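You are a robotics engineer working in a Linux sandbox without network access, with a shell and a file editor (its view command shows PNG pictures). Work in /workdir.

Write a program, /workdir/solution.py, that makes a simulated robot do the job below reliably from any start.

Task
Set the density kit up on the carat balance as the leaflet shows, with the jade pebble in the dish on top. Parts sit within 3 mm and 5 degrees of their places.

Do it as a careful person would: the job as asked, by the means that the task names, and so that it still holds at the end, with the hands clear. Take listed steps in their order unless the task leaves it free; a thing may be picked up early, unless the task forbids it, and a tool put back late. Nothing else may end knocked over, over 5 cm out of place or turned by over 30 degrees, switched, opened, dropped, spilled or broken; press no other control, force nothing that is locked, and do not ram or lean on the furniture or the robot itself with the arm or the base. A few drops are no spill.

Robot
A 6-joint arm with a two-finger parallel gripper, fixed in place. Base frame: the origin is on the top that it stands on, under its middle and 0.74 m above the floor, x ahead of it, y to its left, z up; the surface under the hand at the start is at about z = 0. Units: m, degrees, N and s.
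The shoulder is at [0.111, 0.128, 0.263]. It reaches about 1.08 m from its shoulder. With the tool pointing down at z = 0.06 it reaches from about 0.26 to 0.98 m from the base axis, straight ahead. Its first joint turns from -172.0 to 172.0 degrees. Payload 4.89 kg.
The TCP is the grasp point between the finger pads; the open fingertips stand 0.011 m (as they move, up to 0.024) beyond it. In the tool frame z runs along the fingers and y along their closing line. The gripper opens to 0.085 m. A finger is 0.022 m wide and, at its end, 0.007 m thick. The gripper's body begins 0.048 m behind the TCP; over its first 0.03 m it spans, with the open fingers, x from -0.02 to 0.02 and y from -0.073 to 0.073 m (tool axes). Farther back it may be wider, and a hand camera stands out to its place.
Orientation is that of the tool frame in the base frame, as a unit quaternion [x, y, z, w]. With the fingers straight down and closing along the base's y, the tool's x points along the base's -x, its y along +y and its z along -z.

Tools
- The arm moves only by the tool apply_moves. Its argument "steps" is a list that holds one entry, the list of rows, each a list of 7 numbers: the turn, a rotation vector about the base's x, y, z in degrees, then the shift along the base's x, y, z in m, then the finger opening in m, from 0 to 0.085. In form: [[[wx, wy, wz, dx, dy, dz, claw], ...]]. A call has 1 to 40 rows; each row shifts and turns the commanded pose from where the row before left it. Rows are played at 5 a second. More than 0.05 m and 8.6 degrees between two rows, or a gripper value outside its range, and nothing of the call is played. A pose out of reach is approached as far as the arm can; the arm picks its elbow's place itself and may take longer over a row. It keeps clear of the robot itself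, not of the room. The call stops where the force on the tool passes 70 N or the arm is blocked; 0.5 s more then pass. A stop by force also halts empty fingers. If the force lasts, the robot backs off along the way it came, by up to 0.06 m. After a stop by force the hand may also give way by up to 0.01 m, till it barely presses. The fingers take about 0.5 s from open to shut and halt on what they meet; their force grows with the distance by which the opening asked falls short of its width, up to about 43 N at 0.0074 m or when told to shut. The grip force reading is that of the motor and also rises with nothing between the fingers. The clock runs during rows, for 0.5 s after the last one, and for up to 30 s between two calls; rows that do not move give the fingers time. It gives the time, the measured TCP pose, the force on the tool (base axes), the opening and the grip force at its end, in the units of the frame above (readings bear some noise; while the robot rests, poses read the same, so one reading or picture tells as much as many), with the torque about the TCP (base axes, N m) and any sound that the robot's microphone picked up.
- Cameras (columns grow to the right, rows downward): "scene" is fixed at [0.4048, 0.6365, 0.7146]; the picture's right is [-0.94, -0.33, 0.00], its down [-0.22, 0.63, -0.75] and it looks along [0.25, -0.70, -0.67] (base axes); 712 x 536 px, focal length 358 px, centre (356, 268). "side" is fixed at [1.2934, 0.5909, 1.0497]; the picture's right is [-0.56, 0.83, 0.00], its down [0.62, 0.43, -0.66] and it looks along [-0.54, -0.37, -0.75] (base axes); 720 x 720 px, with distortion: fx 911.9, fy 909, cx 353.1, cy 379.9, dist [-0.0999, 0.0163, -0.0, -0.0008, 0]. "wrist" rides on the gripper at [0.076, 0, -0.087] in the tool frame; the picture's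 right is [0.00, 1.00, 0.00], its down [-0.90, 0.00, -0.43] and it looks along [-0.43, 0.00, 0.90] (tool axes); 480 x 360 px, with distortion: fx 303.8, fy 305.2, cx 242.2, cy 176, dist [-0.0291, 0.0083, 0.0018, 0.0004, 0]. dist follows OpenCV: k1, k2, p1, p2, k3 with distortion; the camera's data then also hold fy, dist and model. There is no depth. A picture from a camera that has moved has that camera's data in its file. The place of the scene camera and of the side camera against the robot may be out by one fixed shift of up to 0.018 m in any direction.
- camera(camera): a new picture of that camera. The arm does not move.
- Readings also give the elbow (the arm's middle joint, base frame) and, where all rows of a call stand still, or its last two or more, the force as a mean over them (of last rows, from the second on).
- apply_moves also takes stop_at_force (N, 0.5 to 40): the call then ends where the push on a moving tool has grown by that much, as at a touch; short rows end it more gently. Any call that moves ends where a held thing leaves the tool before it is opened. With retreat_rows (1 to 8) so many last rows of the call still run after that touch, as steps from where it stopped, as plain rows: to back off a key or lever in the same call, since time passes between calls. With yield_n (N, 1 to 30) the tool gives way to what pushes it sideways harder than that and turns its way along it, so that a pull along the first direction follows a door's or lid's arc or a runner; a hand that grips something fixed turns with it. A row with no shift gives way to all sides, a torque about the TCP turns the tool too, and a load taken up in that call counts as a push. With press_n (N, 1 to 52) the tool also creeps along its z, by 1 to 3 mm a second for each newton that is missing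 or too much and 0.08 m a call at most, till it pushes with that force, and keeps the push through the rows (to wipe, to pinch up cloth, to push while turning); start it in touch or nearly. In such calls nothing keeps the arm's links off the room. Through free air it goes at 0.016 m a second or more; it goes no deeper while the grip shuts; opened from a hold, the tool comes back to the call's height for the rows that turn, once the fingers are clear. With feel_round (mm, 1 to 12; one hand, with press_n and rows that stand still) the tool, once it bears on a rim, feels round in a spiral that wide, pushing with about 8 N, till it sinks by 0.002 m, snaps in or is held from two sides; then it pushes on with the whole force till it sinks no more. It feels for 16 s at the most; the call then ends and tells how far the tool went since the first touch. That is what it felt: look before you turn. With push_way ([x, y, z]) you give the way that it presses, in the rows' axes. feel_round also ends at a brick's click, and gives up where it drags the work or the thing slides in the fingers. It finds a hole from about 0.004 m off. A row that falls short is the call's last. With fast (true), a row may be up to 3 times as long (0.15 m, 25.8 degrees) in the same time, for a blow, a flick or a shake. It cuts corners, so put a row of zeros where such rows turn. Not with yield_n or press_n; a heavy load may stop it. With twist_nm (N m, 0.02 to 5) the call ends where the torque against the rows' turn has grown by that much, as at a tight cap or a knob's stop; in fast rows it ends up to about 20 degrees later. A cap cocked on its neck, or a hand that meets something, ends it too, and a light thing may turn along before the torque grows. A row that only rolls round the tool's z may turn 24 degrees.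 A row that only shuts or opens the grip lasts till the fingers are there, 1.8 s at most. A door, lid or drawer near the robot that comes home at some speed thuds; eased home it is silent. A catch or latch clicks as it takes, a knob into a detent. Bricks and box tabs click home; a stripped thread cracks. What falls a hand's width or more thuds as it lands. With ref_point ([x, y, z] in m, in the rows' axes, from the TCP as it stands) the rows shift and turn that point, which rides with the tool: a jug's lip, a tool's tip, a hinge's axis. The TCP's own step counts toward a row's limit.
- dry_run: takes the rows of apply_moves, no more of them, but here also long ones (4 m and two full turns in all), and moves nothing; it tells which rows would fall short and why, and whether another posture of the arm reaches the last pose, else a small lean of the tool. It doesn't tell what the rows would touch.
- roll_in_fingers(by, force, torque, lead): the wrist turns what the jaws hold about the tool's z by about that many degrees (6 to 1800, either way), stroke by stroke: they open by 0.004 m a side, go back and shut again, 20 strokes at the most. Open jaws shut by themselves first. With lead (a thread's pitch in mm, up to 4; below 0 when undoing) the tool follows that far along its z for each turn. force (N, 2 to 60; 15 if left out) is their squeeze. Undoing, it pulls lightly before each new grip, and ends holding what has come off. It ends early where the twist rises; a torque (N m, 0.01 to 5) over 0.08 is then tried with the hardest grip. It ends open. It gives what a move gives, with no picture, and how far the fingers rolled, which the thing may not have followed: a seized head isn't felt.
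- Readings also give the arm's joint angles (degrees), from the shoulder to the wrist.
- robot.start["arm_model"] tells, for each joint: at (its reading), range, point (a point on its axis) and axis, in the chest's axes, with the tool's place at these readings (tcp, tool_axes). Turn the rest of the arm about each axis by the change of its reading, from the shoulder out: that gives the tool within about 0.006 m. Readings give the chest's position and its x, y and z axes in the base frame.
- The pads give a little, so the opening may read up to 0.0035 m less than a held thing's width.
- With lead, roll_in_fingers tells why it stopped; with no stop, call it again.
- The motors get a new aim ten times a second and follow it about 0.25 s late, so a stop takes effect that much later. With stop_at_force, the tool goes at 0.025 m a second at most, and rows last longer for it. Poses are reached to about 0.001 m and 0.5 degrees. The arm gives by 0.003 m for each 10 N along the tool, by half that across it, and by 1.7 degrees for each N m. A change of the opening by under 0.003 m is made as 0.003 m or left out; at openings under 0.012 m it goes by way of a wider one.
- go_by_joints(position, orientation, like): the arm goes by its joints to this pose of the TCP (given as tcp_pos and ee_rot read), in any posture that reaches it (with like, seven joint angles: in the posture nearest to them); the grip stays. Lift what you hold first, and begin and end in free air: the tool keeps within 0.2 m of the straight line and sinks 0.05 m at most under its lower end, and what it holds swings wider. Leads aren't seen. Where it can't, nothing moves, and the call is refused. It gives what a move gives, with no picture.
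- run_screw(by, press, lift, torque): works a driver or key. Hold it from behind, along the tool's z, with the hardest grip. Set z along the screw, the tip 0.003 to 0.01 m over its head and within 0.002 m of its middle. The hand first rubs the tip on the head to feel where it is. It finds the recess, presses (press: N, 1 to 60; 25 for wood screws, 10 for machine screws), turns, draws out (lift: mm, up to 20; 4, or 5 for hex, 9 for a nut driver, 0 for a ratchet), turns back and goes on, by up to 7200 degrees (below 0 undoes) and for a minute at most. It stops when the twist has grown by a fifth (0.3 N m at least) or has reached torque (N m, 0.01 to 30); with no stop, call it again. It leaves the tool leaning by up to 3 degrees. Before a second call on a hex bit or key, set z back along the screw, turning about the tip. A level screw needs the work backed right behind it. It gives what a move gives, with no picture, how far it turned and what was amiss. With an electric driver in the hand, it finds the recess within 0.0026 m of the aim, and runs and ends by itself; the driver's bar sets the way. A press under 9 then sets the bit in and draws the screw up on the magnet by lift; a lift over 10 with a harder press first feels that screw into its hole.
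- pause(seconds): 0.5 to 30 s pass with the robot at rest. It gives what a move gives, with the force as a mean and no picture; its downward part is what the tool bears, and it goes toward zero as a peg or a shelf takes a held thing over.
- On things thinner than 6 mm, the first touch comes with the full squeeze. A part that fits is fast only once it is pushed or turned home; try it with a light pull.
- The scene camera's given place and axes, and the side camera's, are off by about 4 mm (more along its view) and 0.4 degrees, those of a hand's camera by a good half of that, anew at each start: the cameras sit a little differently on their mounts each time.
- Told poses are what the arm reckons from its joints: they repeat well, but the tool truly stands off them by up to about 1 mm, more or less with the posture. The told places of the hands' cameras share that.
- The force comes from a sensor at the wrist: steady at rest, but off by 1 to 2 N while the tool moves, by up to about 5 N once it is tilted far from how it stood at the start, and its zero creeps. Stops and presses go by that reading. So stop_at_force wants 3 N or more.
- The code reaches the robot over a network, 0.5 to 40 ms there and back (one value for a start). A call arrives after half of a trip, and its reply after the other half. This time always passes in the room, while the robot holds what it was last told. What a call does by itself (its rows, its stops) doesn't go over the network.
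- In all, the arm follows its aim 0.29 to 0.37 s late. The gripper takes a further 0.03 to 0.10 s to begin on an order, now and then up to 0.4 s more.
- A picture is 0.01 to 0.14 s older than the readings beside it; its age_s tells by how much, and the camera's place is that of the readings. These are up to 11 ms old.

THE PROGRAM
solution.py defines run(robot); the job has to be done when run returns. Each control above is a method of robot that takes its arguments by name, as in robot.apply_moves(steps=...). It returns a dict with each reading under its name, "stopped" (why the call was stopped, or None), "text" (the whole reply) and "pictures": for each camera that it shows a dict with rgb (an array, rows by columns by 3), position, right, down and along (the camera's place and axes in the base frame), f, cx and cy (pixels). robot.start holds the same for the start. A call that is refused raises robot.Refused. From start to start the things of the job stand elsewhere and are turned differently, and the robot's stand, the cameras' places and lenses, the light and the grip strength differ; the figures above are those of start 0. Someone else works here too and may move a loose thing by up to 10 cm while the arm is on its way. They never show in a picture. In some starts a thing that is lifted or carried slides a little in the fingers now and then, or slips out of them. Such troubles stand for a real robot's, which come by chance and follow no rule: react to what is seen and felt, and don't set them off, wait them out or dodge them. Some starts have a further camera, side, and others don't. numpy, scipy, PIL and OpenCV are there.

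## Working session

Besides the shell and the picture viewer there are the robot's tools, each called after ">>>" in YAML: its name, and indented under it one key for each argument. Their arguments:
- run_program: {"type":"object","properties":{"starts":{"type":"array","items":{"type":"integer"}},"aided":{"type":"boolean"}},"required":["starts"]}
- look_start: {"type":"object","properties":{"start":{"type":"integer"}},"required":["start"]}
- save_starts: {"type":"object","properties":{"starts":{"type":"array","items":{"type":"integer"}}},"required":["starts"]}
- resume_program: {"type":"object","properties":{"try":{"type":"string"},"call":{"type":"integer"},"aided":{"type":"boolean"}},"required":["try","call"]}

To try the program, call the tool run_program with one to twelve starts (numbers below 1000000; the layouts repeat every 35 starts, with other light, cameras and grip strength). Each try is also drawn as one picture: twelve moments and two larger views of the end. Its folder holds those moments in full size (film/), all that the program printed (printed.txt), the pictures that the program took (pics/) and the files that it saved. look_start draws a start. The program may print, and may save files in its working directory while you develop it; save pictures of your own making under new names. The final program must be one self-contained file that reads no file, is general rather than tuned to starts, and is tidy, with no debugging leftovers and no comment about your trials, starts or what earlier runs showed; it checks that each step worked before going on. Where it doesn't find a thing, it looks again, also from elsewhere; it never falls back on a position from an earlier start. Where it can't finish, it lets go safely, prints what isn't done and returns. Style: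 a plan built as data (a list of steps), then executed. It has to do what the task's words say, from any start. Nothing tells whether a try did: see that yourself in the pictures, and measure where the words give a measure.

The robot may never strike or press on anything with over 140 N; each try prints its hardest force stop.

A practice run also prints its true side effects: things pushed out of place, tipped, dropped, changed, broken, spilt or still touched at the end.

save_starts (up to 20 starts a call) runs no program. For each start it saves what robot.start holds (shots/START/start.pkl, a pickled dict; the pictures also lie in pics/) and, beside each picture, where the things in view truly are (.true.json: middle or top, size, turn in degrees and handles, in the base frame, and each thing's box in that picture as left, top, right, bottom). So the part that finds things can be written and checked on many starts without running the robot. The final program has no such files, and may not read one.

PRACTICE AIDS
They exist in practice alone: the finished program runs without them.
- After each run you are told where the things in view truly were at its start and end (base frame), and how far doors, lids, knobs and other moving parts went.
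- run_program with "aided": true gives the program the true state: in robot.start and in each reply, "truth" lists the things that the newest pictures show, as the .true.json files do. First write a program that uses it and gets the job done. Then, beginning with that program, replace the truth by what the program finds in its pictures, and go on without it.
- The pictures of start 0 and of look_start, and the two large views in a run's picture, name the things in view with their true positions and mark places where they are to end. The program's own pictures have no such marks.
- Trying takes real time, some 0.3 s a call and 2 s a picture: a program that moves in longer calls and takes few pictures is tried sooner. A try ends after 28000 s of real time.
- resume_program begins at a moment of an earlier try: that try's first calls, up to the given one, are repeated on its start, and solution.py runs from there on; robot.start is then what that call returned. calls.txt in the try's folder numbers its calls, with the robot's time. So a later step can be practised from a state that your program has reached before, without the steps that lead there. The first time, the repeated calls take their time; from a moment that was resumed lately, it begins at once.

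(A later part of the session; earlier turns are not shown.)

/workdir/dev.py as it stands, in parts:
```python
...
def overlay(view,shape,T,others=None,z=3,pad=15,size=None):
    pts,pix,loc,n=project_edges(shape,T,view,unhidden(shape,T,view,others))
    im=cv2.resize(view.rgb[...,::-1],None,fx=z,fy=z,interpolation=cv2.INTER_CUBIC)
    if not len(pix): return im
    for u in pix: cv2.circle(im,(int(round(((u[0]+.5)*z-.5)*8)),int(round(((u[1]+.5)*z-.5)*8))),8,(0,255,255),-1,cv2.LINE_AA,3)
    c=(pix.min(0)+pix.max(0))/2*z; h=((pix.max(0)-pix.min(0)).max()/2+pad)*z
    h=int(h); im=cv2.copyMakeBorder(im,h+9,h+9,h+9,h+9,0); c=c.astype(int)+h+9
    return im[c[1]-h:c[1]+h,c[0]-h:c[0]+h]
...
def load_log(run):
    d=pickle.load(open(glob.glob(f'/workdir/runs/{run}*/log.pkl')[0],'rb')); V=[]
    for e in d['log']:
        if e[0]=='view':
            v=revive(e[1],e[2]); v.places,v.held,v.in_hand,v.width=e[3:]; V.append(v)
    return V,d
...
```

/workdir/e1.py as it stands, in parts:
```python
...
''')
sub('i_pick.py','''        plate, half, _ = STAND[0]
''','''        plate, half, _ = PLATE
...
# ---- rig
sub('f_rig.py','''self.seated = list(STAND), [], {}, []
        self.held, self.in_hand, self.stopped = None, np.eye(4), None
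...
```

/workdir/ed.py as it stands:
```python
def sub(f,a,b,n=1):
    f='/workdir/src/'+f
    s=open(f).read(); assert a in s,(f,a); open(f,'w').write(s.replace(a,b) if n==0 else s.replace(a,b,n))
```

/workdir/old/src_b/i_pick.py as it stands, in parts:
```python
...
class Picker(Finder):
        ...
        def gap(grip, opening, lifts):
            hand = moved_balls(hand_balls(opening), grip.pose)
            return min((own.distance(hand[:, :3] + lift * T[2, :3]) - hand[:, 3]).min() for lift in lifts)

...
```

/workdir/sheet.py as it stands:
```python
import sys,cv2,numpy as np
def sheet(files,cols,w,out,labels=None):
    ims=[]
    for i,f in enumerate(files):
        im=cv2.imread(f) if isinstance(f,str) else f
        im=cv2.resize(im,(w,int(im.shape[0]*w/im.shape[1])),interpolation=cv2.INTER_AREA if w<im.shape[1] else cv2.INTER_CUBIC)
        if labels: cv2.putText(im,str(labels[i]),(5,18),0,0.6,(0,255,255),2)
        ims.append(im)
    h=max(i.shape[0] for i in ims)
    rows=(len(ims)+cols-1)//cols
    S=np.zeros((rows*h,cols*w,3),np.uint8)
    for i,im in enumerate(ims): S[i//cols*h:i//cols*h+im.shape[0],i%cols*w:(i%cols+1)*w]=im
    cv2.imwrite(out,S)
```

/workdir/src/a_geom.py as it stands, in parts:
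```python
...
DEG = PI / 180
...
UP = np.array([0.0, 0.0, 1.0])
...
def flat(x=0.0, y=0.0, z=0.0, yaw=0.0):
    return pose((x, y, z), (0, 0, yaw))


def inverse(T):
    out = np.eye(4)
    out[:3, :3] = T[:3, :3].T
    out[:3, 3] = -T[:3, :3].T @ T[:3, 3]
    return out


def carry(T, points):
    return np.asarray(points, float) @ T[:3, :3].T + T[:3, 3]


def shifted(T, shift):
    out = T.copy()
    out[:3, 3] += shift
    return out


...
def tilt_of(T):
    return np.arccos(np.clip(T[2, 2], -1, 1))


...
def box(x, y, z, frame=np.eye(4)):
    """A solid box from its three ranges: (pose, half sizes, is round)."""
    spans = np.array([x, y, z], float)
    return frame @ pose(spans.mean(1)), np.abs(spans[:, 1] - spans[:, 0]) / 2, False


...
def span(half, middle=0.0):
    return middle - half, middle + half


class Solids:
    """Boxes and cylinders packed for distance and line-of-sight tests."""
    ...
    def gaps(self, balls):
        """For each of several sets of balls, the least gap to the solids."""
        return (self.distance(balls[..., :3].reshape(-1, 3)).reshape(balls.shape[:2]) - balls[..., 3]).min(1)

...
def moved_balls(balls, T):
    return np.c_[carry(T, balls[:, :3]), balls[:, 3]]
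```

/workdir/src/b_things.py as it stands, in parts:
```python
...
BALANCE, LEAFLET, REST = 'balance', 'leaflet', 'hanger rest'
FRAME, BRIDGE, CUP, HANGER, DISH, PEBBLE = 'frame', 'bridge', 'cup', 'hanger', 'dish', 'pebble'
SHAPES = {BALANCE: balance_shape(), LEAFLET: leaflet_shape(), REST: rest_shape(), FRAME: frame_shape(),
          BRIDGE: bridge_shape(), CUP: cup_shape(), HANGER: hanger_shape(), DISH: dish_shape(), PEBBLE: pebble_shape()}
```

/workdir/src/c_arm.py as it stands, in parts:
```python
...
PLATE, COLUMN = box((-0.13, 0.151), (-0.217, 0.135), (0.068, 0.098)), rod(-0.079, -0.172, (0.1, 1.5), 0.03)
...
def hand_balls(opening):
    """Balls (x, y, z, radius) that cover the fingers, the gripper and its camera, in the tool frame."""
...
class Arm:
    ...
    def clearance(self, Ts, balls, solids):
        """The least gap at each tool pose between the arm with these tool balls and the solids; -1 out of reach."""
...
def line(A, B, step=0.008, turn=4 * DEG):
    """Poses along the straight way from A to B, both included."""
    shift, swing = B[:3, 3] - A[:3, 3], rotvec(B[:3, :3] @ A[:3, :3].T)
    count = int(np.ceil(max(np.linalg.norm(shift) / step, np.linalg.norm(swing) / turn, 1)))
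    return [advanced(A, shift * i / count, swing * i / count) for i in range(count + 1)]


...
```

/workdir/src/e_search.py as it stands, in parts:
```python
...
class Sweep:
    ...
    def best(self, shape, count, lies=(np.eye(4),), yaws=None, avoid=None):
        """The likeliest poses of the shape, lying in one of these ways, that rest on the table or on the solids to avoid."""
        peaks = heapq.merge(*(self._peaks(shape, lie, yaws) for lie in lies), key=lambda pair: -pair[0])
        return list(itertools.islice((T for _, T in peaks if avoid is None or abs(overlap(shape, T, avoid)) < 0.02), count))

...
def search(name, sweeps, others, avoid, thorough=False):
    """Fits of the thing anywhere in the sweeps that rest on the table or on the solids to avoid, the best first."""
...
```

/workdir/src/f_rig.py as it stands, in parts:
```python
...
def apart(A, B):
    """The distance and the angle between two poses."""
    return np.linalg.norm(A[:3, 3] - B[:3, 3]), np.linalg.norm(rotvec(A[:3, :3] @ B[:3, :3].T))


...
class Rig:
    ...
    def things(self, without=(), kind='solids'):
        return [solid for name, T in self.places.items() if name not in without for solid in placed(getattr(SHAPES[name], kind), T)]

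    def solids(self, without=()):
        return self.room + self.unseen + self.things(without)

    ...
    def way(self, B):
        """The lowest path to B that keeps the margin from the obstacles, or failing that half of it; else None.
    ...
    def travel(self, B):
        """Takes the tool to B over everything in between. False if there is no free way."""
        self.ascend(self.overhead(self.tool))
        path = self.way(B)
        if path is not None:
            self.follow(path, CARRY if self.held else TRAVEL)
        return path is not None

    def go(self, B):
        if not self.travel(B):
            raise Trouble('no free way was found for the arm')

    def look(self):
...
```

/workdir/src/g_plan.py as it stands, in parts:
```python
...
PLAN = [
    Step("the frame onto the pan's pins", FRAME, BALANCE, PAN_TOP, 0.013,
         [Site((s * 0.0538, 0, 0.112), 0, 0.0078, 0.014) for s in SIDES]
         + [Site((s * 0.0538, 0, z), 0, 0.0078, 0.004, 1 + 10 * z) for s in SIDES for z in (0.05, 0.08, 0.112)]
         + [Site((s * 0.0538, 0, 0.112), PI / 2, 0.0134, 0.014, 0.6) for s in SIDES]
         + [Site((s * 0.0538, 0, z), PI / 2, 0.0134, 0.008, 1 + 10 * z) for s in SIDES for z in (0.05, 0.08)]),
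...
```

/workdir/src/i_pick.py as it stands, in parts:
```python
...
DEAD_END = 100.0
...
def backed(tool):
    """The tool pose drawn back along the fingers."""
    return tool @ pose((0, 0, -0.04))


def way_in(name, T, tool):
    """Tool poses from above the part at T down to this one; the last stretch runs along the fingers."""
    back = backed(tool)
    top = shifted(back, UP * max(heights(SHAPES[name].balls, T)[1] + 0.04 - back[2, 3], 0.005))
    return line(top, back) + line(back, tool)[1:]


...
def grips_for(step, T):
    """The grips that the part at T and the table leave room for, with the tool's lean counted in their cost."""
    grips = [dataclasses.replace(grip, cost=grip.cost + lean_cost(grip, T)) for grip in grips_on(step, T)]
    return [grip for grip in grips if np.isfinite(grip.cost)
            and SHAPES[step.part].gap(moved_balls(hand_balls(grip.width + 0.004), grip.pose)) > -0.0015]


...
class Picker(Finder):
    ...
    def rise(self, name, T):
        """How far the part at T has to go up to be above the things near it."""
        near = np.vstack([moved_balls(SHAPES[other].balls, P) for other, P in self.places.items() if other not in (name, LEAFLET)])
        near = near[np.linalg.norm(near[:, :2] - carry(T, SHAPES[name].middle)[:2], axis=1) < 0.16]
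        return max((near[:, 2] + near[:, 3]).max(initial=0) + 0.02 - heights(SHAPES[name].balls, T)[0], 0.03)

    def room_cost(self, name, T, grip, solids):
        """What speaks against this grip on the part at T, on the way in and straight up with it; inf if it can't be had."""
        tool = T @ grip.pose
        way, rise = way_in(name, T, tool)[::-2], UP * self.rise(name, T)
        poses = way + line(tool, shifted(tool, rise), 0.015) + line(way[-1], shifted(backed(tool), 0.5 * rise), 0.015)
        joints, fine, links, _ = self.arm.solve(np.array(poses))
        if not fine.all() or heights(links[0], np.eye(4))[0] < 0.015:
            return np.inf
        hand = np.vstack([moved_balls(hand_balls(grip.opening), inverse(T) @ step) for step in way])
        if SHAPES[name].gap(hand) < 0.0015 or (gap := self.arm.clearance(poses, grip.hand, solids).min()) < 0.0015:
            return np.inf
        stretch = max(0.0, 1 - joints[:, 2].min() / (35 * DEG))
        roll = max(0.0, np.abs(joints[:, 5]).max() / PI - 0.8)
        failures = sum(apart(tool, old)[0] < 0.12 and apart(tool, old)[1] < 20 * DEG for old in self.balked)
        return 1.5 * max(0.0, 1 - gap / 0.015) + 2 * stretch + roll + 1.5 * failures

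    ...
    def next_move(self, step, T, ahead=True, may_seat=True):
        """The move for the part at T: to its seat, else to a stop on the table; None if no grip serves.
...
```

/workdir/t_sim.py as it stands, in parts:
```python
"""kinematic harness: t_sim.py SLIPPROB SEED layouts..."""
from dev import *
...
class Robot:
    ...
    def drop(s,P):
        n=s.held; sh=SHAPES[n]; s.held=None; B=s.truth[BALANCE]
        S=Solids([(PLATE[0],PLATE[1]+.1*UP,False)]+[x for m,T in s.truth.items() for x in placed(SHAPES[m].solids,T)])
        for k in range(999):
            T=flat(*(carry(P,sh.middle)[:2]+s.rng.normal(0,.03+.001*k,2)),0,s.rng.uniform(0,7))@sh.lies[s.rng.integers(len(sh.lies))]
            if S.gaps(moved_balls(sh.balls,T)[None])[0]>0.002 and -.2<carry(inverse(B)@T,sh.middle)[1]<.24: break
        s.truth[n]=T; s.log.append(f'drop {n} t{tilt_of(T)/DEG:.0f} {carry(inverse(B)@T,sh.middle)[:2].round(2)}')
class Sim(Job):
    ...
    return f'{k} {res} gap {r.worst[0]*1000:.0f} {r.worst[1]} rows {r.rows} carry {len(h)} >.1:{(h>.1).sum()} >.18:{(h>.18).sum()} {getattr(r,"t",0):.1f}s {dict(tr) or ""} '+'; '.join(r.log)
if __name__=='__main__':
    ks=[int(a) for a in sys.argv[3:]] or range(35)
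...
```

```bash
cat /tmp/bash_jobs.1000/057985143842/stdout /tmp/bash_jobs.1000/057985143842/stderr; cd /workdir; cat s[123].txt | grep -o "[a-z]* high" | sort | uniq -c; cat s[123].txt | grep -o "drop [a-z]*" | wc -l
```

```text
s1.txt:33
s2.txt:28
s3.txt:30
s1.txt:0 FAIL there is no room to grip the pebble gap 9 after rows 1499 carry 104 >.1:34 >.18:7 0.4s  drop pebble t0 [-0.31 -0.02]
s1.txt:6 ok gap 2 put pebble rows 2174 carry 188 >.1:58 >.18:16 1.2s {'no free way was found for the arm; tryin': 1} drop bridge t90 [-0.03  0.2 ]; bridge high
s1.txt:14 FAIL there is no room to grip the bridge gap 11 carry frame rows 999 carry 62 >.1:5 >.18:0 0.4s  drop frame t0 [ 0.15 -0.01]; drop frame t93 [ 0.19 -0.05]; drop bridge t0 [-0.13 -0.04]
s1.txt:16 ok gap -5 carry bridge rows 4609 carry 273 >.1:56 >.18:17 1.0s  drop bridge t0 [0.18 0.08]; drop bridge t90 [0.13 0.09]; regrasp 35; drop bridge t90 [0.15 0.14]; regrasp 0; drop cup t0 [ 0.11 -0.13]; drop cup t0 [ 0.1  -0.12]; drop cup t0 [ 0.05 -0.13]; drop cup t90 [ 0.   -0.14]; regrasp 90; regrasp 0
s1.txt:18 ok gap -5 carry cup rows 1941 carry 141 >.1:50 >.18:16 0.4s  drop cup t0 [ 0.18 -0.1 ]
s1.txt:21 ok gap -5 carry cup rows 2918 carry 191 >.1:72 >.18:27 0.5s  drop cup t0 [ 0.12 -0.11]; drop cup t90 [ 0.2  -0.09]; regrasp 0; drop hanger t0 [-0.13  0.01]; drop pebble t0 [-0.13  0.03]
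s1.txt:24 ok gap -12 carry cup rows 2132 carry 157 >.1:50 >.18:15 0.4s  drop cup t90 [0.15 0.05]; regrasp 0; drop cup t0 [0.14 0.09]
s1.txt:31 ok gap -2 carry hanger rows 2249 carry 160 >.1:62 >.18:23 0.4s  drop hanger t62 [-0.2   0.22]; drop hanger t62 [-0.14  0.09]
s1.txt:32 ok gap -8 carry bridge rows 2127 carry 149 >.1:61 >.18:20 0.4s  drop bridge t90 [ 0.21 -0.04]; regrasp 35
s2.txt:1 FAIL there is no room to grip the hanger gap 3 take frame rows 1829 carry 123 >.1:19 >.18:0 0.4s  drop frame t93 [ 0.19 -0.02]; drop hanger t62 [-0.14  0.14]; drop hanger t0 [-0.16  0.06]; drop hanger t94 [ 0.12 -0.08]
s2.txt:3 FAIL there is no room to grip the pebble gap 4 take dish rows 3286 carry 257 >.1:73 >.18:21 0.4s  drop bridge t90 [-0.   0.2]; regrasp 35; drop bridge t180 [ 0.17 -0.02]; regrasp 90; drop hanger t94 [-0.12 -0.08]; regrasp 0; drop dish t53 [-0.13  0.11]; drop pebble t0 [0.11 0.08]
s2.txt:9 FAIL there is no room to grip the dish gap -1 carry dish rows 1790 carry 108 >.1:47 >.18:9 0.4s  drop frame t0 [ 0.18 -0.1 ]; drop dish t53 [-0.19  0.07]; drop dish t53 [-0.12  0.05]
s2.txt:11 FAIL there is no room to grip the dish gap 8 after rows 1360 carry 95 >.1:26 >.18:0 0.4s  drop dish t53 [-0.12  0.08]
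s2.txt:13 FAIL there is no room to grip the pebble gap 8 after rows 2046 carry 192 >.1:47 >.18:8 0.4s  regrasp 94; regrasp 0; drop pebble t0 [-0.11 -0.01]
s2.txt:21 FAIL there is no room to grip the cup gap -5 carry cup rows 1185 carry 67 >.1:14 >.18:5 0.4s  drop cup t0 [ 0.17 -0.06]; drop cup t90 [ 0.06 -0.13]
s2.txt:26 FAIL there is no room to grip the pebble gap 2 put hanger rows 2014 carry 153 >.1:45 >.18:12 0.4s  drop hanger t0 [-0.15  0.09]; drop hanger t62 [-0.16  0.07]; drop pebble t0 [-0.11  0.02]
s2.txt:29 ok gap 2 put pebble rows 3089 carry 247 >.1:95 >.18:47 0.4s {'no free way was found for the arm; tryin': 9} drop frame t90 [ 0.21 -0.08]; regrasp 0; drop frame t93 [ 0.18 -0.03]; regrasp 0; frame high; frame high; frame high; frame high; frame high; frame high; frame high; frame high; frame high; frame high; drop frame t90 [ 0.25 -0.05]; drop frame t90 [ 0.22 -0.04]; 
s3.txt:0 ok gap -1 carry hanger rows 3160 carry 191 >.1:54 >.18:18 0.4s  drop bridge t0 [0.19 0.09]; drop bridge t180 [ 0.13 -0.  ]; regrasp 180; regrasp 90; drop bridge t90 [0.19 0.03]; regrasp 35; drop hanger t62 [-0.24  0.19]
s3.txt:2 FAIL there is no room to grip the cup gap 8 after rows 1390 carry 101 >.1:12 >.18:2 0.5s  drop bridge t90 [0.14 0.01]; regrasp 35; drop cup t90 [0.13 0.01]
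s3.txt:5 FAIL there is no room to grip the pebble gap 7 take frame rows 2250 carry 210 >.1:79 >.18:15 0.4s  drop frame t90 [-0.17 -0.08]; regrasp 90; drop hanger t62 [0.06 0.19]; drop pebble t0 [0.11 0.09]
s3.txt:8 FAIL there is no room to grip the pebble gap 0 carry cup rows 3200 carry 200 >.1:73 >.18:23 0.4s  drop cup t0 [ 0.32 -0.01]; drop cup t90 [ 0.15 -0.02]; regrasp 90; regrasp 0; drop cup t0 [-0.1   0.18]; drop dish t0 [-0.13  0.05]; drop pebble t0 [-0.14 -0.03]
s3.txt:9 FAIL there is no room to grip the cup gap 11 put bridge rows 870 carry 66 >.1:22 >.18:7 0.4s  drop cup t90 [-0.13  0.03]
s3.txt:13 ok gap -5 carry hanger rows 3836 carry 235 >.1:69 >.18:20 0.5s  drop bridge t90 [0.06 0.19]; regrasp 94; drop hanger t94 [-0.27 -0.01]; regrasp 94; regrasp 0; hanger high; drop hanger t0 [-0.34  0.16]; drop hanger t94 [-0.32  0.06]; regrasp 0; drop hanger t94 [-0.25  0.  ]; regrasp 94; drop hanger t0 [ 0.1  -0.16]; drop hanger t0 [ 0.12 -0.11]
s3.txt:14 ok gap -6 carry cup rows 3097 carry 228 >.1:83 >.18:26 0.4s  drop cup t0 [0.38 0.18]; drop cup t0 [ 0.12 -0.12]; drop cup t0 [ 0.16 -0.06]; drop cup t0 [ 0.21 -0.08]; regrasp 0; hanger high
s3.txt:20 ok gap -11 carry bridge rows 2315 carry 153 >.1:63 >.18:24 0.4s  drop bridge t90 [0.18 0.08]; drop cup t0 [ 0.16 -0.12]; drop hanger t0 [-0.15  0.1 ]
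s3.txt:31 ok gap -1 carry bridge rows 2381 carry 175 >.1:63 >.18:23 0.4s  drop bridge t90 [0.2  0.05]; regrasp 90; regrasp 0
s3.txt:34 FAIL there is no room to grip the dish gap 8 after rows 1390 carry 120 >.1:51 >.18:17 0.4s  drop dish t180 [ 0.04 -0.12]; FEW views dish
      2 bridge high
      1 cup high
      1 dish high
     11 frame high
      3 hanger high
227
```

```bash
cd /workdir && python - <<'E'
s=open('t_sim.py').read()
s=s.replace("if S.gaps(moved_balls(sh.balls,T)[None])[0]>0.002 and","if S.gaps(moved_balls(sh.balls,T)[None])[0]>0.002 and sh.gap(moved_balls(hand_balls(s.w),inverse(T)@s.T))>.001 and")
open('t_sim.py','w').write(s)
from ed import sub
sub('f_rig.py','''        if not self.travel(B):
''','''        if not self.travel(B):
            self.balked.append(B)
''')
sub('i_pick.py','''failures = sum(apart(tool, old)[0] < 0.12 and''','''failures = sum(np.linalg.norm((tool - old)[:2, 3]) < 0.06 and''')
E
cat > t_room.py <<'E'
from t_sim import *
def world(k,i):
    r=Robot(k,0,0); r.pending=None; r.doing=''; j=r.job=Sim(r); j.places=dict(r.truth); j.bench=j.places[BALANCE]; j.room.append(box(span(2),(-1,-.41),(0,2),j.bench))
    for st in PLAN[:i]: j.places[st.part]=j.places[st.onto]@flat(z=st.height); j.seated.append(st.part)
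    return j
def case(seed):
    rng=np.random.default_rng(seed); k=rng.integers(35); i=[0,1,2,2,3,4,4,5,5][seed%9]; j=world(k,i); n=PLAN[i].part; sh=SHAPES[n]
    S=Solids(j.things([n])+[(PLATE[0],PLATE[1]+.1*UP,False)])
    while True:
        li=rng.integers(len(sh.lies)); T=j.bench@flat(rng.uniform(-.2,.2),rng.uniform(-.19,.22),0,rng.uniform(0,7))@sh.lies[li]
        g=S.gaps(moved_balls(sh.balls,T)[None])[0]
        if 0<g<.03: break
    j.places[n]=T; return j,PLAN[i],T,g,k
def test(seed):
    j,st,T,g,k=case(seed); t=time.time(); m=j.next_move(st,T)
    return seed,k,st.part,round(tilt_of(T)/DEG),carry(inverse(j.bench)@T,SHAPES[st.part].middle)[:2].round(2),round(g*1000),m is not None and m.cost<DEAD_END,round(time.time()-t)
if __name__=='__main__':
    with Pool(2) as P: R=P.map(test,range(int(sys.argv[1])),1)
    C=collections.defaultdict(list)
    for r in R: C[r[2],r[3]].append(r[6])
    print({k:f'{sum(v)}/{len(v)}' for k,v in sorted(C.items())})
    print(*[f'{r[:6]} {r[7]}s' .replace('np.int64','').replace('array','') for r in R if not r[6]],sep='\n')
E
OMP_NUM_THREADS=1 timeout 570 python t_room.py 180
```

```text
{('bridge', 0): '3/4', ('bridge', 90): '14/14', ('bridge', 180): '2/2', ('cup', 0): '19/20', ('cup', 89): '15/15', ('cup', 90): '4/5', ('dish', 0): '10/10', ('dish', 53): '14/17', ('dish', 180): '12/13', ('frame', 0): '7/7', ('frame', 90): '8/8', ('frame', 93): '5/5', ('hanger', 0): '10/10', ('hanger', 62): '9/9', ('hanger', 95): '1/1', ('pebble', 0): '28/40'}
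(8, (25), 'pebble', 0, ([-0.05, -0.15]), 16) 15s
(15, (32), 'dish', 53, ([ 0.13, -0.05]), 13) 6s
(17, (25), 'pebble', 0, ([-0.11, -0.03]), 10) 16s
(39, (34), 'cup', 90, ([ 0.02, -0.13]), 3) 8s
(69, (1), 'dish', 53, ([0.13, 0.03]), 12) 6s
(80, (31), 'pebble', 0, ([0.11, 0.12]), 8) 3s
(88, (17), 'pebble', 0, ([-0.07, -0.11]), 6) 20s
(89, (30), 'pebble', 0, ([0.11, 0.11]), 4) 20s
(98, (11), 'pebble', 0, ([-0.19, -0.08]), 0) 19s
(115, (21), 'pebble', 0, ([-0.04, -0.1 ]), 2) 19s
(116, (8), 'pebble', 0, ([-0.07, -0.12]), 17) 2s
(123, (0), 'dish', 53, ([-0.18, -0.1 ]), 6) 6s
(149, (10), 'dish', 180, ([-0.12,  0.01]), 6) 22s
(151, (25), 'pebble', 0, ([-0.03, -0.11]), 13) 16s
(154, (10), 'bridge', 0, ([ 0.14, -0.01]), 21) 6s
(156, (34), 'cup', 0, ([-0.2 , -0.15]), 0) 20s
(161, (34), 'pebble', 0, ([ 0.04, -0.12]), 18) 16s
(169, (31), 'pebble', 0, ([ 0.1, -0. ]), 4) 3s
(179, (34), 'pebble', 0, ([ 0.09, -0.13]), 21) 15s
```

```bash
cd /workdir; grep "pebble" runs/028_start29/notes.txt | tail -12; tail -42 runs/028_start29/moves.txt | grep -v "^[0-9]* n\(1[0-9]\|2[0-9]\)" | head -30; grep "pebble" runs/028_start19/notes.txt | tail -6; for r in runs/02[78]*; do echo -n "$(grep 'seated pebble' $r/notes.txt | sed 's/.*\[ *\([0-9.]*\) .*\]$/\1/' | tr '\n' ' ') | "; done
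```

```text
[104|294] seated pebble s1.00 n1.5 c1.0 [595.6  83.3 220.7] y-141.0 t0.0 [4.5 1.4 1. ]
[105|297] hover pebble s1.00 n0.5 c1.0 d[ 0.3  0.7 -0. ] r[  -0.    -0.  -170.3]
[108|311] seated pebble s1.00 n1.5 c1.0 [597.   84.1 219.7] y47.1 t0.0 [2.9 0.3 1. ]
[109|314] hover pebble s1.00 n0.5 c1.0 d[ 0.5 -0.6 -0. ] r[ 0.   0.  14.2]
[112|328] seated pebble s1.00 n1.5 c1.0 [596.8  83.8 219.6] y48.9 t0.0 [3.1 0.3 1. ]
[113|331] hover pebble s1.00 n0.5 c1.0 d[-0.1  0.3 -0. ] r[0.  0.  4.3]
[116|345] seated pebble s1.00 n1.5 c1.0 [597.   84.  219.2] y48.2 t0.0 [2.9 0.1 1. ]
[117|348] hover pebble s1.00 n0.5 c1.0 d[0.4 0.3 0. ] r[ 0.   0.  16.1]
[120|361] seated pebble s1.00 n1.5 c1.0 [597.   84.  219.6] y49.5 t0.0 [2.9 0.2 1. ]
[121|364] hover pebble s1.00 n0.5 c1.0 d[-0.2 -0.1  0. ] r[0.  0.  2.8]
[124|377] seated pebble s1.00 n1.5 c1.0 [596.9  83.9 219.1] y46.6 t0.0 [3.1 0.3 1. ]
[128|385] seated pebble s1.00 n2.0 c1.0 [596.9  84.3 220.8] y47.2 t0.0 [3.1 1.3 0.4]
330 n5 d[0. 0. 0.] r[0. 0. 0.] c0.0500 -> [603.6  85.5 291. ] w0.0504 F[-0.3, 0.4, -0.2] None
332 n6 d[ 0.6 -0.4 -0. ] r[-0.1 -0.3  0.3] c0.0500 -> [605.   85.  290.8] w0.0504 F[-0.6, 0.4, -0.2] None
333 n9 d[ -0.8   0.1 -19.8] r[-0.3  0.2 -0.2] c0.0500 -> [603.9  84.5 271. ] w0.0504 F[-0.9, 0.0, -0.5] None
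334 n4 d[  0.3   0.6 -15. ] r[0. 0. 0.] c0.0500 -> [603.7  85.9 256.6] w0.0504 F[-0.4, 0.8, -0.7] None
335 n4 d[ 0.5 -0.8 -0.6] r[0. 0. 0.] c0.0500 -> [604.1  84.8 255.6] w0.0504 F[0.5, 0.5, -0.5] None
336 n9 d[ 0.1  0.3 -4.6] r[ 0.2 -0.1  0.2] c0.0500 -> [604.   84.6 251.4] w0.0504 F[-0.3, 0.5, -0.2] None
338 n8 d[-3.  -0.5  0. ] r[0. 0. 0.] c0.0500 -> [609.7  86.6 251.2] w0.0504 F[-0.5, 1.1, -1.3] None
340 n7 d[-10.9  -7.   34.2] r[ -0.2  -0.2 -10.2] c0.0500 -> [598.1  78.9 325.1] w0.0504 F[-0.5, 0.8, -0.1] None
347 n5 d[0. 0. 0.] r[0. 0. 0.] c0.0500 -> [604.4  84.7 291.6] w0.0504 F[-0.6, 0.0, -1.0] None
349 n6 d[ 0.1  0.2 -0.6] r[-0.1 -0.1  0.1] c0.0500 -> [604.4  84.7 291.6] w0.0504 F[-0.7, 0.2, -1.0] None
351 n4 d[  0.3   0.5 -14.5] r[0.4 0.1 0.1] c0.0500 -> [604.5  84.5 256. ] w0.0504 F[-0.4, 0.2, -0.2] None
354 n8 d[-3.  -0.4  0. ] r[0. 0. 0.] c0.0500 -> [610.1  85.  250.8] w0.0504 F[-0.4, 0.7, -0.5] None
356 n6 d[-10.9   6.9  33.4] r[ 0.4  0.1 -6.6] c0.0500 -> [599.3  92.2 324.7] w0.0504 F[-0.2, 0.7, -1.0] None
363 n5 d[0. 0. 0.] r[0. 0. 0.] c0.0500 -> [604.8  83.9 290.4] w0.0504 F[-0.7, 0.6, -0.2] None
365 n6 d[-0.3  1.   0.6] r[-0.  -0.1  0. ] c0.0500 -> [604.5  84.8 291.1] w0.0504 F[-0.6, -0.1, -0.4] None
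367 n4 d[  0.3  -0.7 -15. ] r[0. 0. 0.] c0.0500 -> [604.6  84.8 255.8] w0.0504 F[-0.5, 0.6, -0.5] None
370 n8 d[-3.  -0.4  0. ] r[0. 0. 0.] c0.0500 -> [609.8  85.7 251. ] w0.0504 F[-0.2, 0.3, -0.5] None
372 n6 d[-10.9  -6.   34.3] r[ 0.2 -0.  -7.3] c0.0500 -> [598.5  80.2 324.7] w0.0504 F[0.2, -0.2, -0.2] None
378 n6 d[ 31.6 -19.5  -3.8] r[-0.  -0.4  0.2] c0.0500 -> [625.3  70.3 321.3] w0.0504 F[-0.1, 0.2, -0.2] None
386 n4 d[0. 0. 0.] r[0. 0. 0.] c0.0500 -> [531.8 124.8 307. ] w0.0504 F[0.0, 0.2, -0.3] None
387 n5 d[0. 0. 0.] r[0. 0. 0.] c0.0850 -> [531.8 124.7 307. ] w0.0852 F[0.0, 0.0, -0.1] None
[122|364] aligned pebble d[-0.2  0.4  2.5] r[ 0.2  0.1 -0.1] F[0.16, 0.09, 0.16] None
[122|365] lowered pebble d[-0.1  0.3  0.4] r[ 0.2  0.1 -0.1] F[0.29, -0.32, 0.18] None
[126|376] seated pebble s1.00 n1.5 c1.0 [508.6 -65.3 220.8] y130.1 t0.0 [8.2 0.8 0.3]
[127|379] hover pebble s1.00 n0.5 c1.0 d[ 0.4 -0.  -0. ] r[0.  0.  2.1]
[130|393] seated pebble s1.00 n1.5 c1.0 [502.  -62.5 221.3] y140.8 t0.0 [1.9 1.3 0.3]
[134|401] seated pebble s1.00 n2.0 c1.0 [502.4 -62.2 221.3] y127.2 t0.0 [2.5 1.1 0.4]
5.3 1.2 0.5  | 3.3 2. 1.7  | 1.1 1.5  | 3.8 3. 1.5 1.7  | 6.8 1.5 1.1  |  | 3.6 2.3 1.4 1.8  | 3.3 1.3 1.4  | 2. 1.8  | 3.6 2.3 1.2  | 5.4 3.2 0.7 0.9  |  | 8.2 1.9 2.5  |  |  | 3.8 3. 2.7 2.6 2.5 2.4 1.7  | 4.5 2.9 3.1 2.9 2.9 3.1 3.1  |  | 0.6 0.9  | 2.5 3.1 2.1 2.1  | 2.8 2.9 1.1 1.1  | 4.2 1.8 2.1  | 5.2 3.9 3.1 2.1 1.7  | 
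```

```bash
cd /workdir && python - <<'E'
import re,glob,collections
R=collections.defaultdict(list)
for f in sorted(glob.glob('runs/02[4-8]*/notes.txt')):
    for l in open(f):
        m=re.search(r'\[(\d+)\|\d+\] locate (.*) s([\d.]+) n([\d.]+) c([\d.]+)',l)
        if m:
            s,n,c=map(float,m.groups()[2:]); mer=(s*n+.15)/(n+.6)*min(1,c+.4)
            R[m.group(2)].append((round(mer,2),s,n,f.split('/')[1].replace('_start','/'),m.group(1)))
for k,v in R.items(): print(k,len(v),[x for x in sorted(v) if .42<x[0]<.62])
E
grep -n "cup" runs/028_start12/notes.txt | tail -12
```

```text
frame 38 [(0.59, 0.73, 1.5, '028/9', '14'), (0.59, 0.74, 1.4, '027/12', '14'), (0.6, 0.74, 1.5, '028/32', '14'), (0.6, 0.75, 1.4, '024/109', '14'), (0.61, 0.76, 1.4, '024/111', '14'), (0.61, 0.76, 1.4, '027/4', '14'), (0.61, 0.76, 1.5, '027/21', '14')]
bridge 45 [(0.48, 0.58, 1.4, '027/21', '26'), (0.49, 0.6, 1.4, '028/26', '48'), (0.5, 0.61, 1.4, '027/12', '71'), (0.51, 0.63, 1.3, '027/12', '59'), (0.51, 0.63, 1.3, '027/8', '36'), (0.51, 0.63, 1.3, '028/9', '26'), (0.52, 0.63, 1.4, '027/12', '26'), (0.52, 0.63, 1.4, '028/12', '26'), (0.52, 0.64, 1.3, '027/4', '26'), (0.52, 0.64, 1.4, '027/18', '26'), (0.52, 0.64, 1.4, '027/8', '25'), (0.52, 0.64, 1.4, '028/33', '26'), (0.52, 0.65, 1.3, '028/26', '26'), (0.53, 0.65, 1.4, '024/104', '47'), (0.53, 0.65, 1.4, '027/22', '26'), (0.53, 0.65, 1.4, '028/25', '26'), (0.53, 0.65, 1.4, '028/26', '37'), (0.53, 0.65, 1.4, '028/32', '26'), (0.54, 0.67, 1.3, '024/104', '35'), (0.54, 0.67, 1.4, '024/120', '37'), (0.54, 0.67, 1.4, '027/22', '37'), (0.54, 0.67, 1.4, '027/22', '72'), (0.54, 0.67, 1.4, '027/23', '34'), (0.54, 0.67, 1.4, '028/19', '26'), (0.54, 0.67, 1.4, '028/42', '26'), (0.54, 0.68, 1.3, '027/20', '26'), (0.54, 0.68, 1.3, '027/6', '26'),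 (0.55, 0.64, 2.0, '028/26', '75'), (0.56, 0.69, 1.4, '027/3', '26'), (0.56, 0.69, 1.4, '028/22', '26'), (0.56, 0.7, 1.3, '027/16', '26'), (0.56, 0.7, 1.4, '024/113', '52'), (0.56, 0.7, 1.4, '028/31', '35'), (0.56, 0.71, 1.3, '027/12', '82'), (0.57, 0.71, 1.4, '024/115', '48'), (0.58, 0.66, 2.3, '024/115', '71'), (0.58, 0.72, 1.4, '028/29', '35'), (0.58, 0.73, 1.3, '028/34', '26'), (0.59, 0.68, 2.2, '027/22', '60'), (0.59, 0.73, 1.4, '024/115', '37'), (0.6, 0.7, 2.0, '024/120', '60'), (0.61, 0.75, 1.6, '028/26', '62')]
cup 48 [(0.46, 0.5, 3.2, '028/12', '106'), (0.46, 0.5, 3.2, '028/12', '118'), (0.46, 0.5, 3.3, '028/12', '112'), (0.5, 0.53, 4.3, '028/12', '91'), (0.51, 0.55, 4.5, '027/12', '107'), (0.52, 0.56, 4.5, '028/19', '53'), (0.54, 0.57, 4.9, '028/19', '66'), (0.56, 0.65, 2.2, '028/42', '38'), (0.59, 0.68, 2.2, '028/9', '38'), (0.6, 0.69, 2.2, '027/21', '38'), (0.61, 0.65, 4.8, '024/115', '102'), (0.61, 0.71, 2.2, '027/12', '114'), (0.61, 0.71, 2.2, '027/8', '48'), (0.61, 0.71, 2.2, '028/32', '38')]
hanger 33 [(0.59, 0.73, 1.5, '027/6', '63'), (0.6, 0.73, 1.6, '028/9', '50')]
dish 37 []
pebble 22 []
76:[92|226] trouble cup 
78:[99|242] seek cup s0.47 n4.4 c1.0 [  79.4 -331.3   25.2] y80.2 t89.5
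79:[103|250] locate cup s0.42 n4.5 c1.0 d[-9.1  6.  12.1] r[ 1.5  8.8 -0.2]
80:[106|256] locate cup s0.50 n3.2 c1.0 d[  6.7  -2.2 -12.8] r[-0.6 -0.5 -3.4]
81:[106|256] event cup at [-5.  8. 15.] w0.05 o0.076 lean 28 cost 6.6 regrasp 90
82:[106|257] trouble cup 
84:[112|271] locate cup s0.50 n3.3 c1.0 d[ 0.8 -0.2 -0.4] r[-1.9 -0.3  2. ]
85:[112|271] event cup at [-5.  8. 14.] w0.05 o0.076 lean 28 cost 6.6 regrasp 90
86:[112|272] trouble cup 
88:[118|286] locate cup s0.50 n3.2 c1.0 d[-0.7  0.2 -2.3] r[ 2.9  0.6 -0.9]
89:[118|286] event cup at [-5.  8. 15.] w0.05 o0.076 lean 28 cost 6.7 regrasp 90
90:[118|287] trouble cup 
```

```bash
cd /workdir && cat > t_c.py <<'E'
from dev import *
rows=[]
for run,k in (('028_start12',106),('028_start12',91),('028_start19',53),('027_start12',107)):
    V,d=load_log(run); T=[e[2] for e in d['log'] if e[0]=='note' and e[1].startswith(f'[{k}|') and 'locate cup' in e[1]][0]
    print(carry(inverse(V[k].places[BALANCE])@T,SHAPES[CUP].middle).round(3))
    rows.append(np.hstack([cv2.resize(overlay(v,SHAPES[CUP],T if i%2 else T,None,3,25),(300,300)) for i,v in enumerate(V[k-3:k+1])]))
cv2.imwrite('v/a.png',np.vstack(rows))
E
OMP_NUM_THREADS=1 python t_c.py
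```

```text
[-0.547 -0.332  0.023]
[-0.419 -0.294  0.022]
[0.231 0.095 0.025]
[0.251 0.241 0.026]
```

View /workdir/v/a.png

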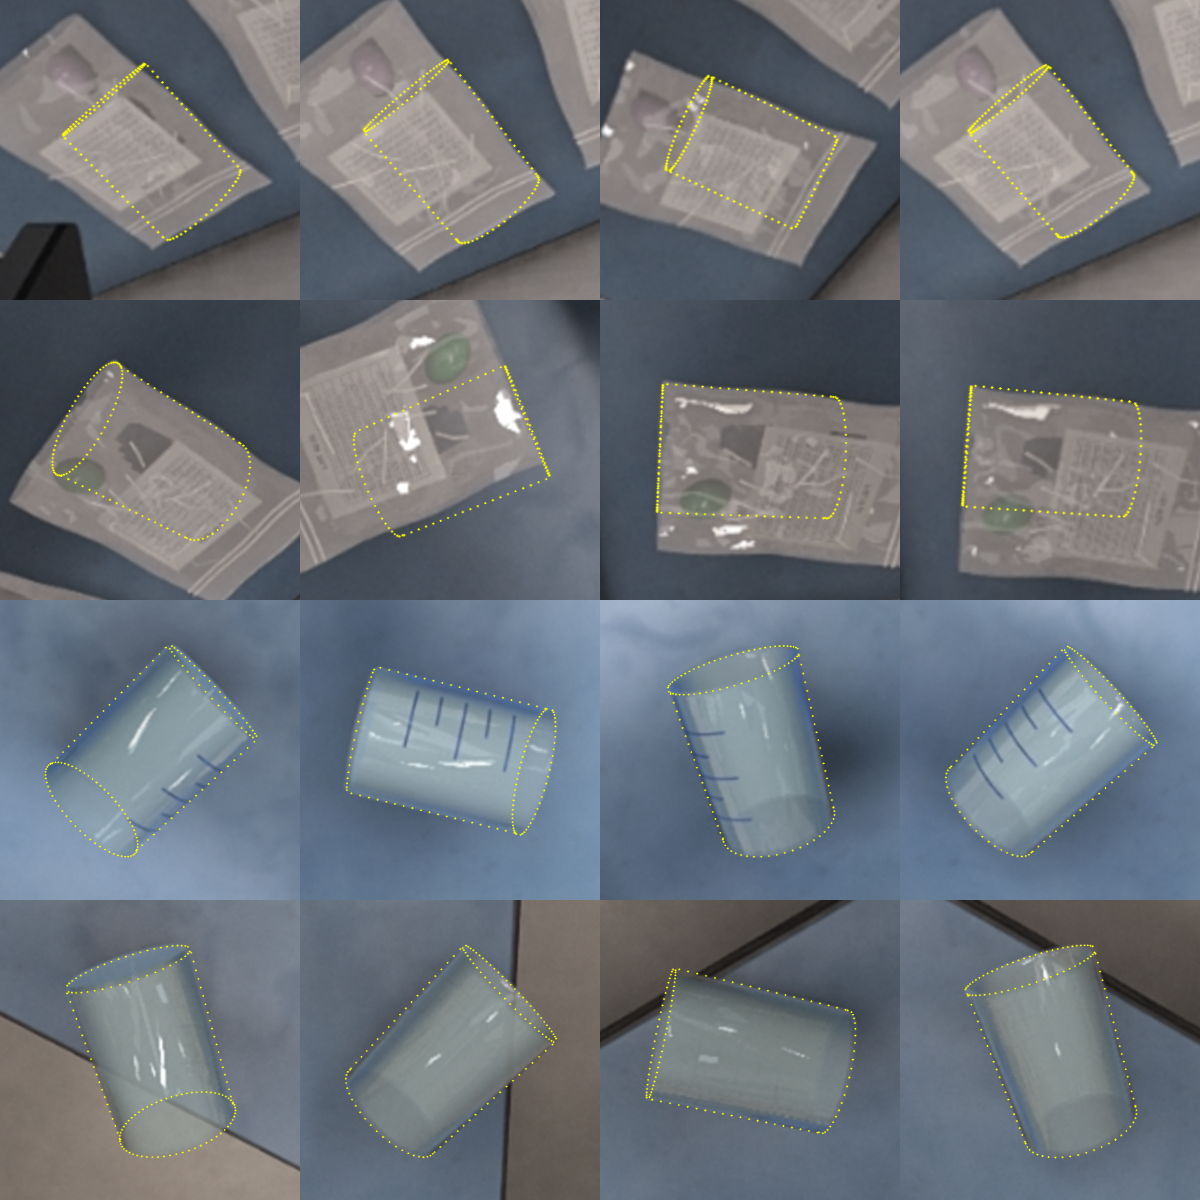

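```bash
cd /workdir && cat > t_r2.py <<'E'
from t_room import *
for seed in map(int,sys.argv[1:]):
    j,st,T,g,k=case(seed); n=st.part; G=grips_for(st,T); S=Solids(j.solids([n])); C=collections.Counter(); best=[]
    for gr in G:
        tool=T@gr.pose; way,rise=way_in(n,T,tool)[::-2],UP*j.rise(n,T)
        A=way; B=line(tool,shifted(tool,rise),.015); Cc=line(way[-1],shifted(backed(tool),.5*rise),.015)
        gs=[j.arm.clearance(x,gr.hand,S).min() for x in (A,B,Cc)]
        lean=round(np.arccos(-tool[2,2])/DEG); C[lean]+=1
        best.append((round(min(gs)*1000),[round(x*1000) for x in gs],lean,gr.opening,j.room_cost(n,T,gr,S)))
    print(seed,k,n,dict(C),sorted(best,reverse=True)[:3], 'max way-in gap',sorted(best,key=lambda b:-b[1][0])[:2])
E
OMP_NUM_THREADS=1 python t_r2.py 80 89 17 8 88 169 179 161 15 69 149 154 39 | sed 's/np.float64//g'
```

```text
80 31 pebble {0: 48} [(-11, [-11, -11, 8], 0, 0.05, inf), (-11, [-11, -11, 8], 0, 0.05, inf), (-11, [-11, -11, 8], 0, 0.036000000000000004, inf)] max way-in gap [(-11, [-11, -11, 0], 0, 0.05, inf), (-11, [-11, -11, 1], 0, 0.036000000000000004, inf)]
89 30 pebble {45: 96, 30: 96, 15: 96, 0: 48, 60: 48} [(-1, [-1, -1, 28], 45, 0.05, inf), (-1, [-1, -1, 28], 45, 0.036000000000000004, inf), (-1, [-1, -1, 27], 45, 0.05, inf)] max way-in gap [(-1, [-1, -1, 9], 15, 0.05, inf), (-1, [-1, -1, 9], 15, 0.036000000000000004, inf)]
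17 25 pebble {45: 96, 30: 96, 15: 96, 0: 48, 60: 48} [(-12, [-12, -11, -8], 45, 0.05, inf), (-12, [-12, -11, -8], 45, 0.05, inf), (-13, [-13, -13, -10], 45, 0.036000000000000004, inf)] max way-in gap [(-12, [-12, -11, -8], 45, 0.05, inf), (-12, [-12, -11, -8], 45, 0.05, inf)]
8 25 pebble {45: 96, 30: 96, 15: 96, 0: 48, 60: 48} [(-21, [-21, -21, -9], 60, 0.036000000000000004, inf), (-21, [-21, -21, -12], 60, 0.05, inf), (-22, [-18, -22, -22], 45, 0.05, inf)] max way-in gap [(-1000, [1, -1000, -1000], 30, 0.036000000000000004, inf), (-1000, [1, -1000, -1000], 30, 0.036000000000000004, inf)]
88 17 pebble {45: 96, 30: 96, 15: 96, 0: 48, 60: 48} [(-1, [-1, -1, 10], 15, 0.05, inf), (-1, [-1, -1, 10], 15, 0.05, inf), (-1, [-1, -1, 10], 15, 0.036000000000000004, inf)] max way-in gap [(-1, [-1, -1, 10], 15, 0.05, inf), (-1, [-1, -1, 10], 15, 0.036000000000000004, inf)]
169 31 pebble {0: 48} [(-14, [-14, -14, -14], 0, 0.036000000000000004, inf), (-15, [-15, -15, -14], 0, 0.05, inf), (-18, [-18, -18, -8], 0, 0.036000000000000004, inf)] max way-in gap [(-14, [-14, -14, -14], 0, 0.036000000000000004, inf), (-15, [-15, -15, -14], 0, 0.05, inf)]
179 34 pebble {45: 96, 30: 96, 15: 96, 0: 48, 60: 48} [(1, [1, 1, 20], 30, 0.036000000000000004, inf), (-2, [-2, -2, 15], 30, 0.05, inf), (-2, [-2, -2, 13], 30, 0.036000000000000004, inf)] max way-in gap [(-1000, [17, -1000, -1000], 0, 0.05, inf), (-1000, [17, -1000, -1000], 0, 0.036000000000000004, inf)]
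161 34 pebble {45: 96, 30: 96, 15: 96, 0: 48, 60: 48} [(-20, [-20, -20, -9], 30, 0.05, inf), (-20, [-20, -20, -9], 30, 0.05, inf), (-20, [-20, -20, -9], 30, 0.05, inf)] max way-in gap [(-1000, [-10, -1000, -1000], 15, 0.05, inf), (-1000, [-10, -1000, -1000], 15, 0.036000000000000004, inf)]
15 32 dish {45: 8, 30: 8, 15: 8, 0: 4, 60: 4, 46: 16, 32: 16, 19: 16, 12: 8, 61: 8} [(-4, [-4, -4, 6], 46, 0.057800000000000004, inf), (-4, [-4, -4, 6], 46, 0.057800000000000004, inf), (-5, [-5, -5, 12], 32, 0.057800000000000004, inf)] max way-in gap [(-4, [-4, -4, 6], 46, 0.057800000000000004, inf), (-4, [-4, -4, 6], 46, 0.057800000000000004, inf)]
69 1 dish {45: 8, 30: 8, 15: 8, 0: 4, 60: 4, 46: 16, 32: 16, 19: 16, 12: 8, 61: 8} [(-5, [-5, -5, 9], 19, 0.057800000000000004, inf), (-5, [-5, -5, 9], 19, 0.057800000000000004, inf), (-5, [-5, -5, 8], 32, 0.057800000000000004, inf)] max way-in gap [(-5, [-5, -5, 8], 32, 0.057800000000000004, inf), (-5, [-5, -5, 9], 19, 0.057800000000000004, inf)]
149 10 dish {45: 96, 30: 96, 15: 96, 0: 48, 60: 48} [(0, [0, 0, 0], 0, 0.052, inf), (0, [0, 0, 0], 0, 0.038, inf), (-1, [-1, -1, -1], 0, 0.052, inf)] max way-in gap [(-1000, [1, -1000, -1000], 45, 0.038, inf), (-1000, [1, -1000, -1000], 45, 0.038, inf)]
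154 10 bridge {45: 32, 30: 32, 15: 32, 0: 16, 60: 12} [(1, [1, 1, 9], 0, 0.0696, inf), (1, [1, 1, 9], 0, 0.0696, inf), (1, [1, 1, 9], 0, 0.0696, inf)] max way-in gap [(1, [1, 1, 9], 0, 0.0696, inf), (1, [1, 1, 9], 0, 0.0696, inf)]
39 34 cup {45: 16, 30: 16, 15: 32, 0: 8, 60: 4, 47: 32, 33: 32, 21: 32, 61: 8} [(-7, [-7, -7, 17], 47, 0.062, inf), (-9, [-9, -9, 18], 47, 0.076, inf), (-9, [-9, -9, 18], 47, 0.076, inf)] max way-in gap [(-1000, [-7, -1000, 20], 33, 0.062, inf), (-7, [-7, -7, 17], 47, 0.062, inf)]
```

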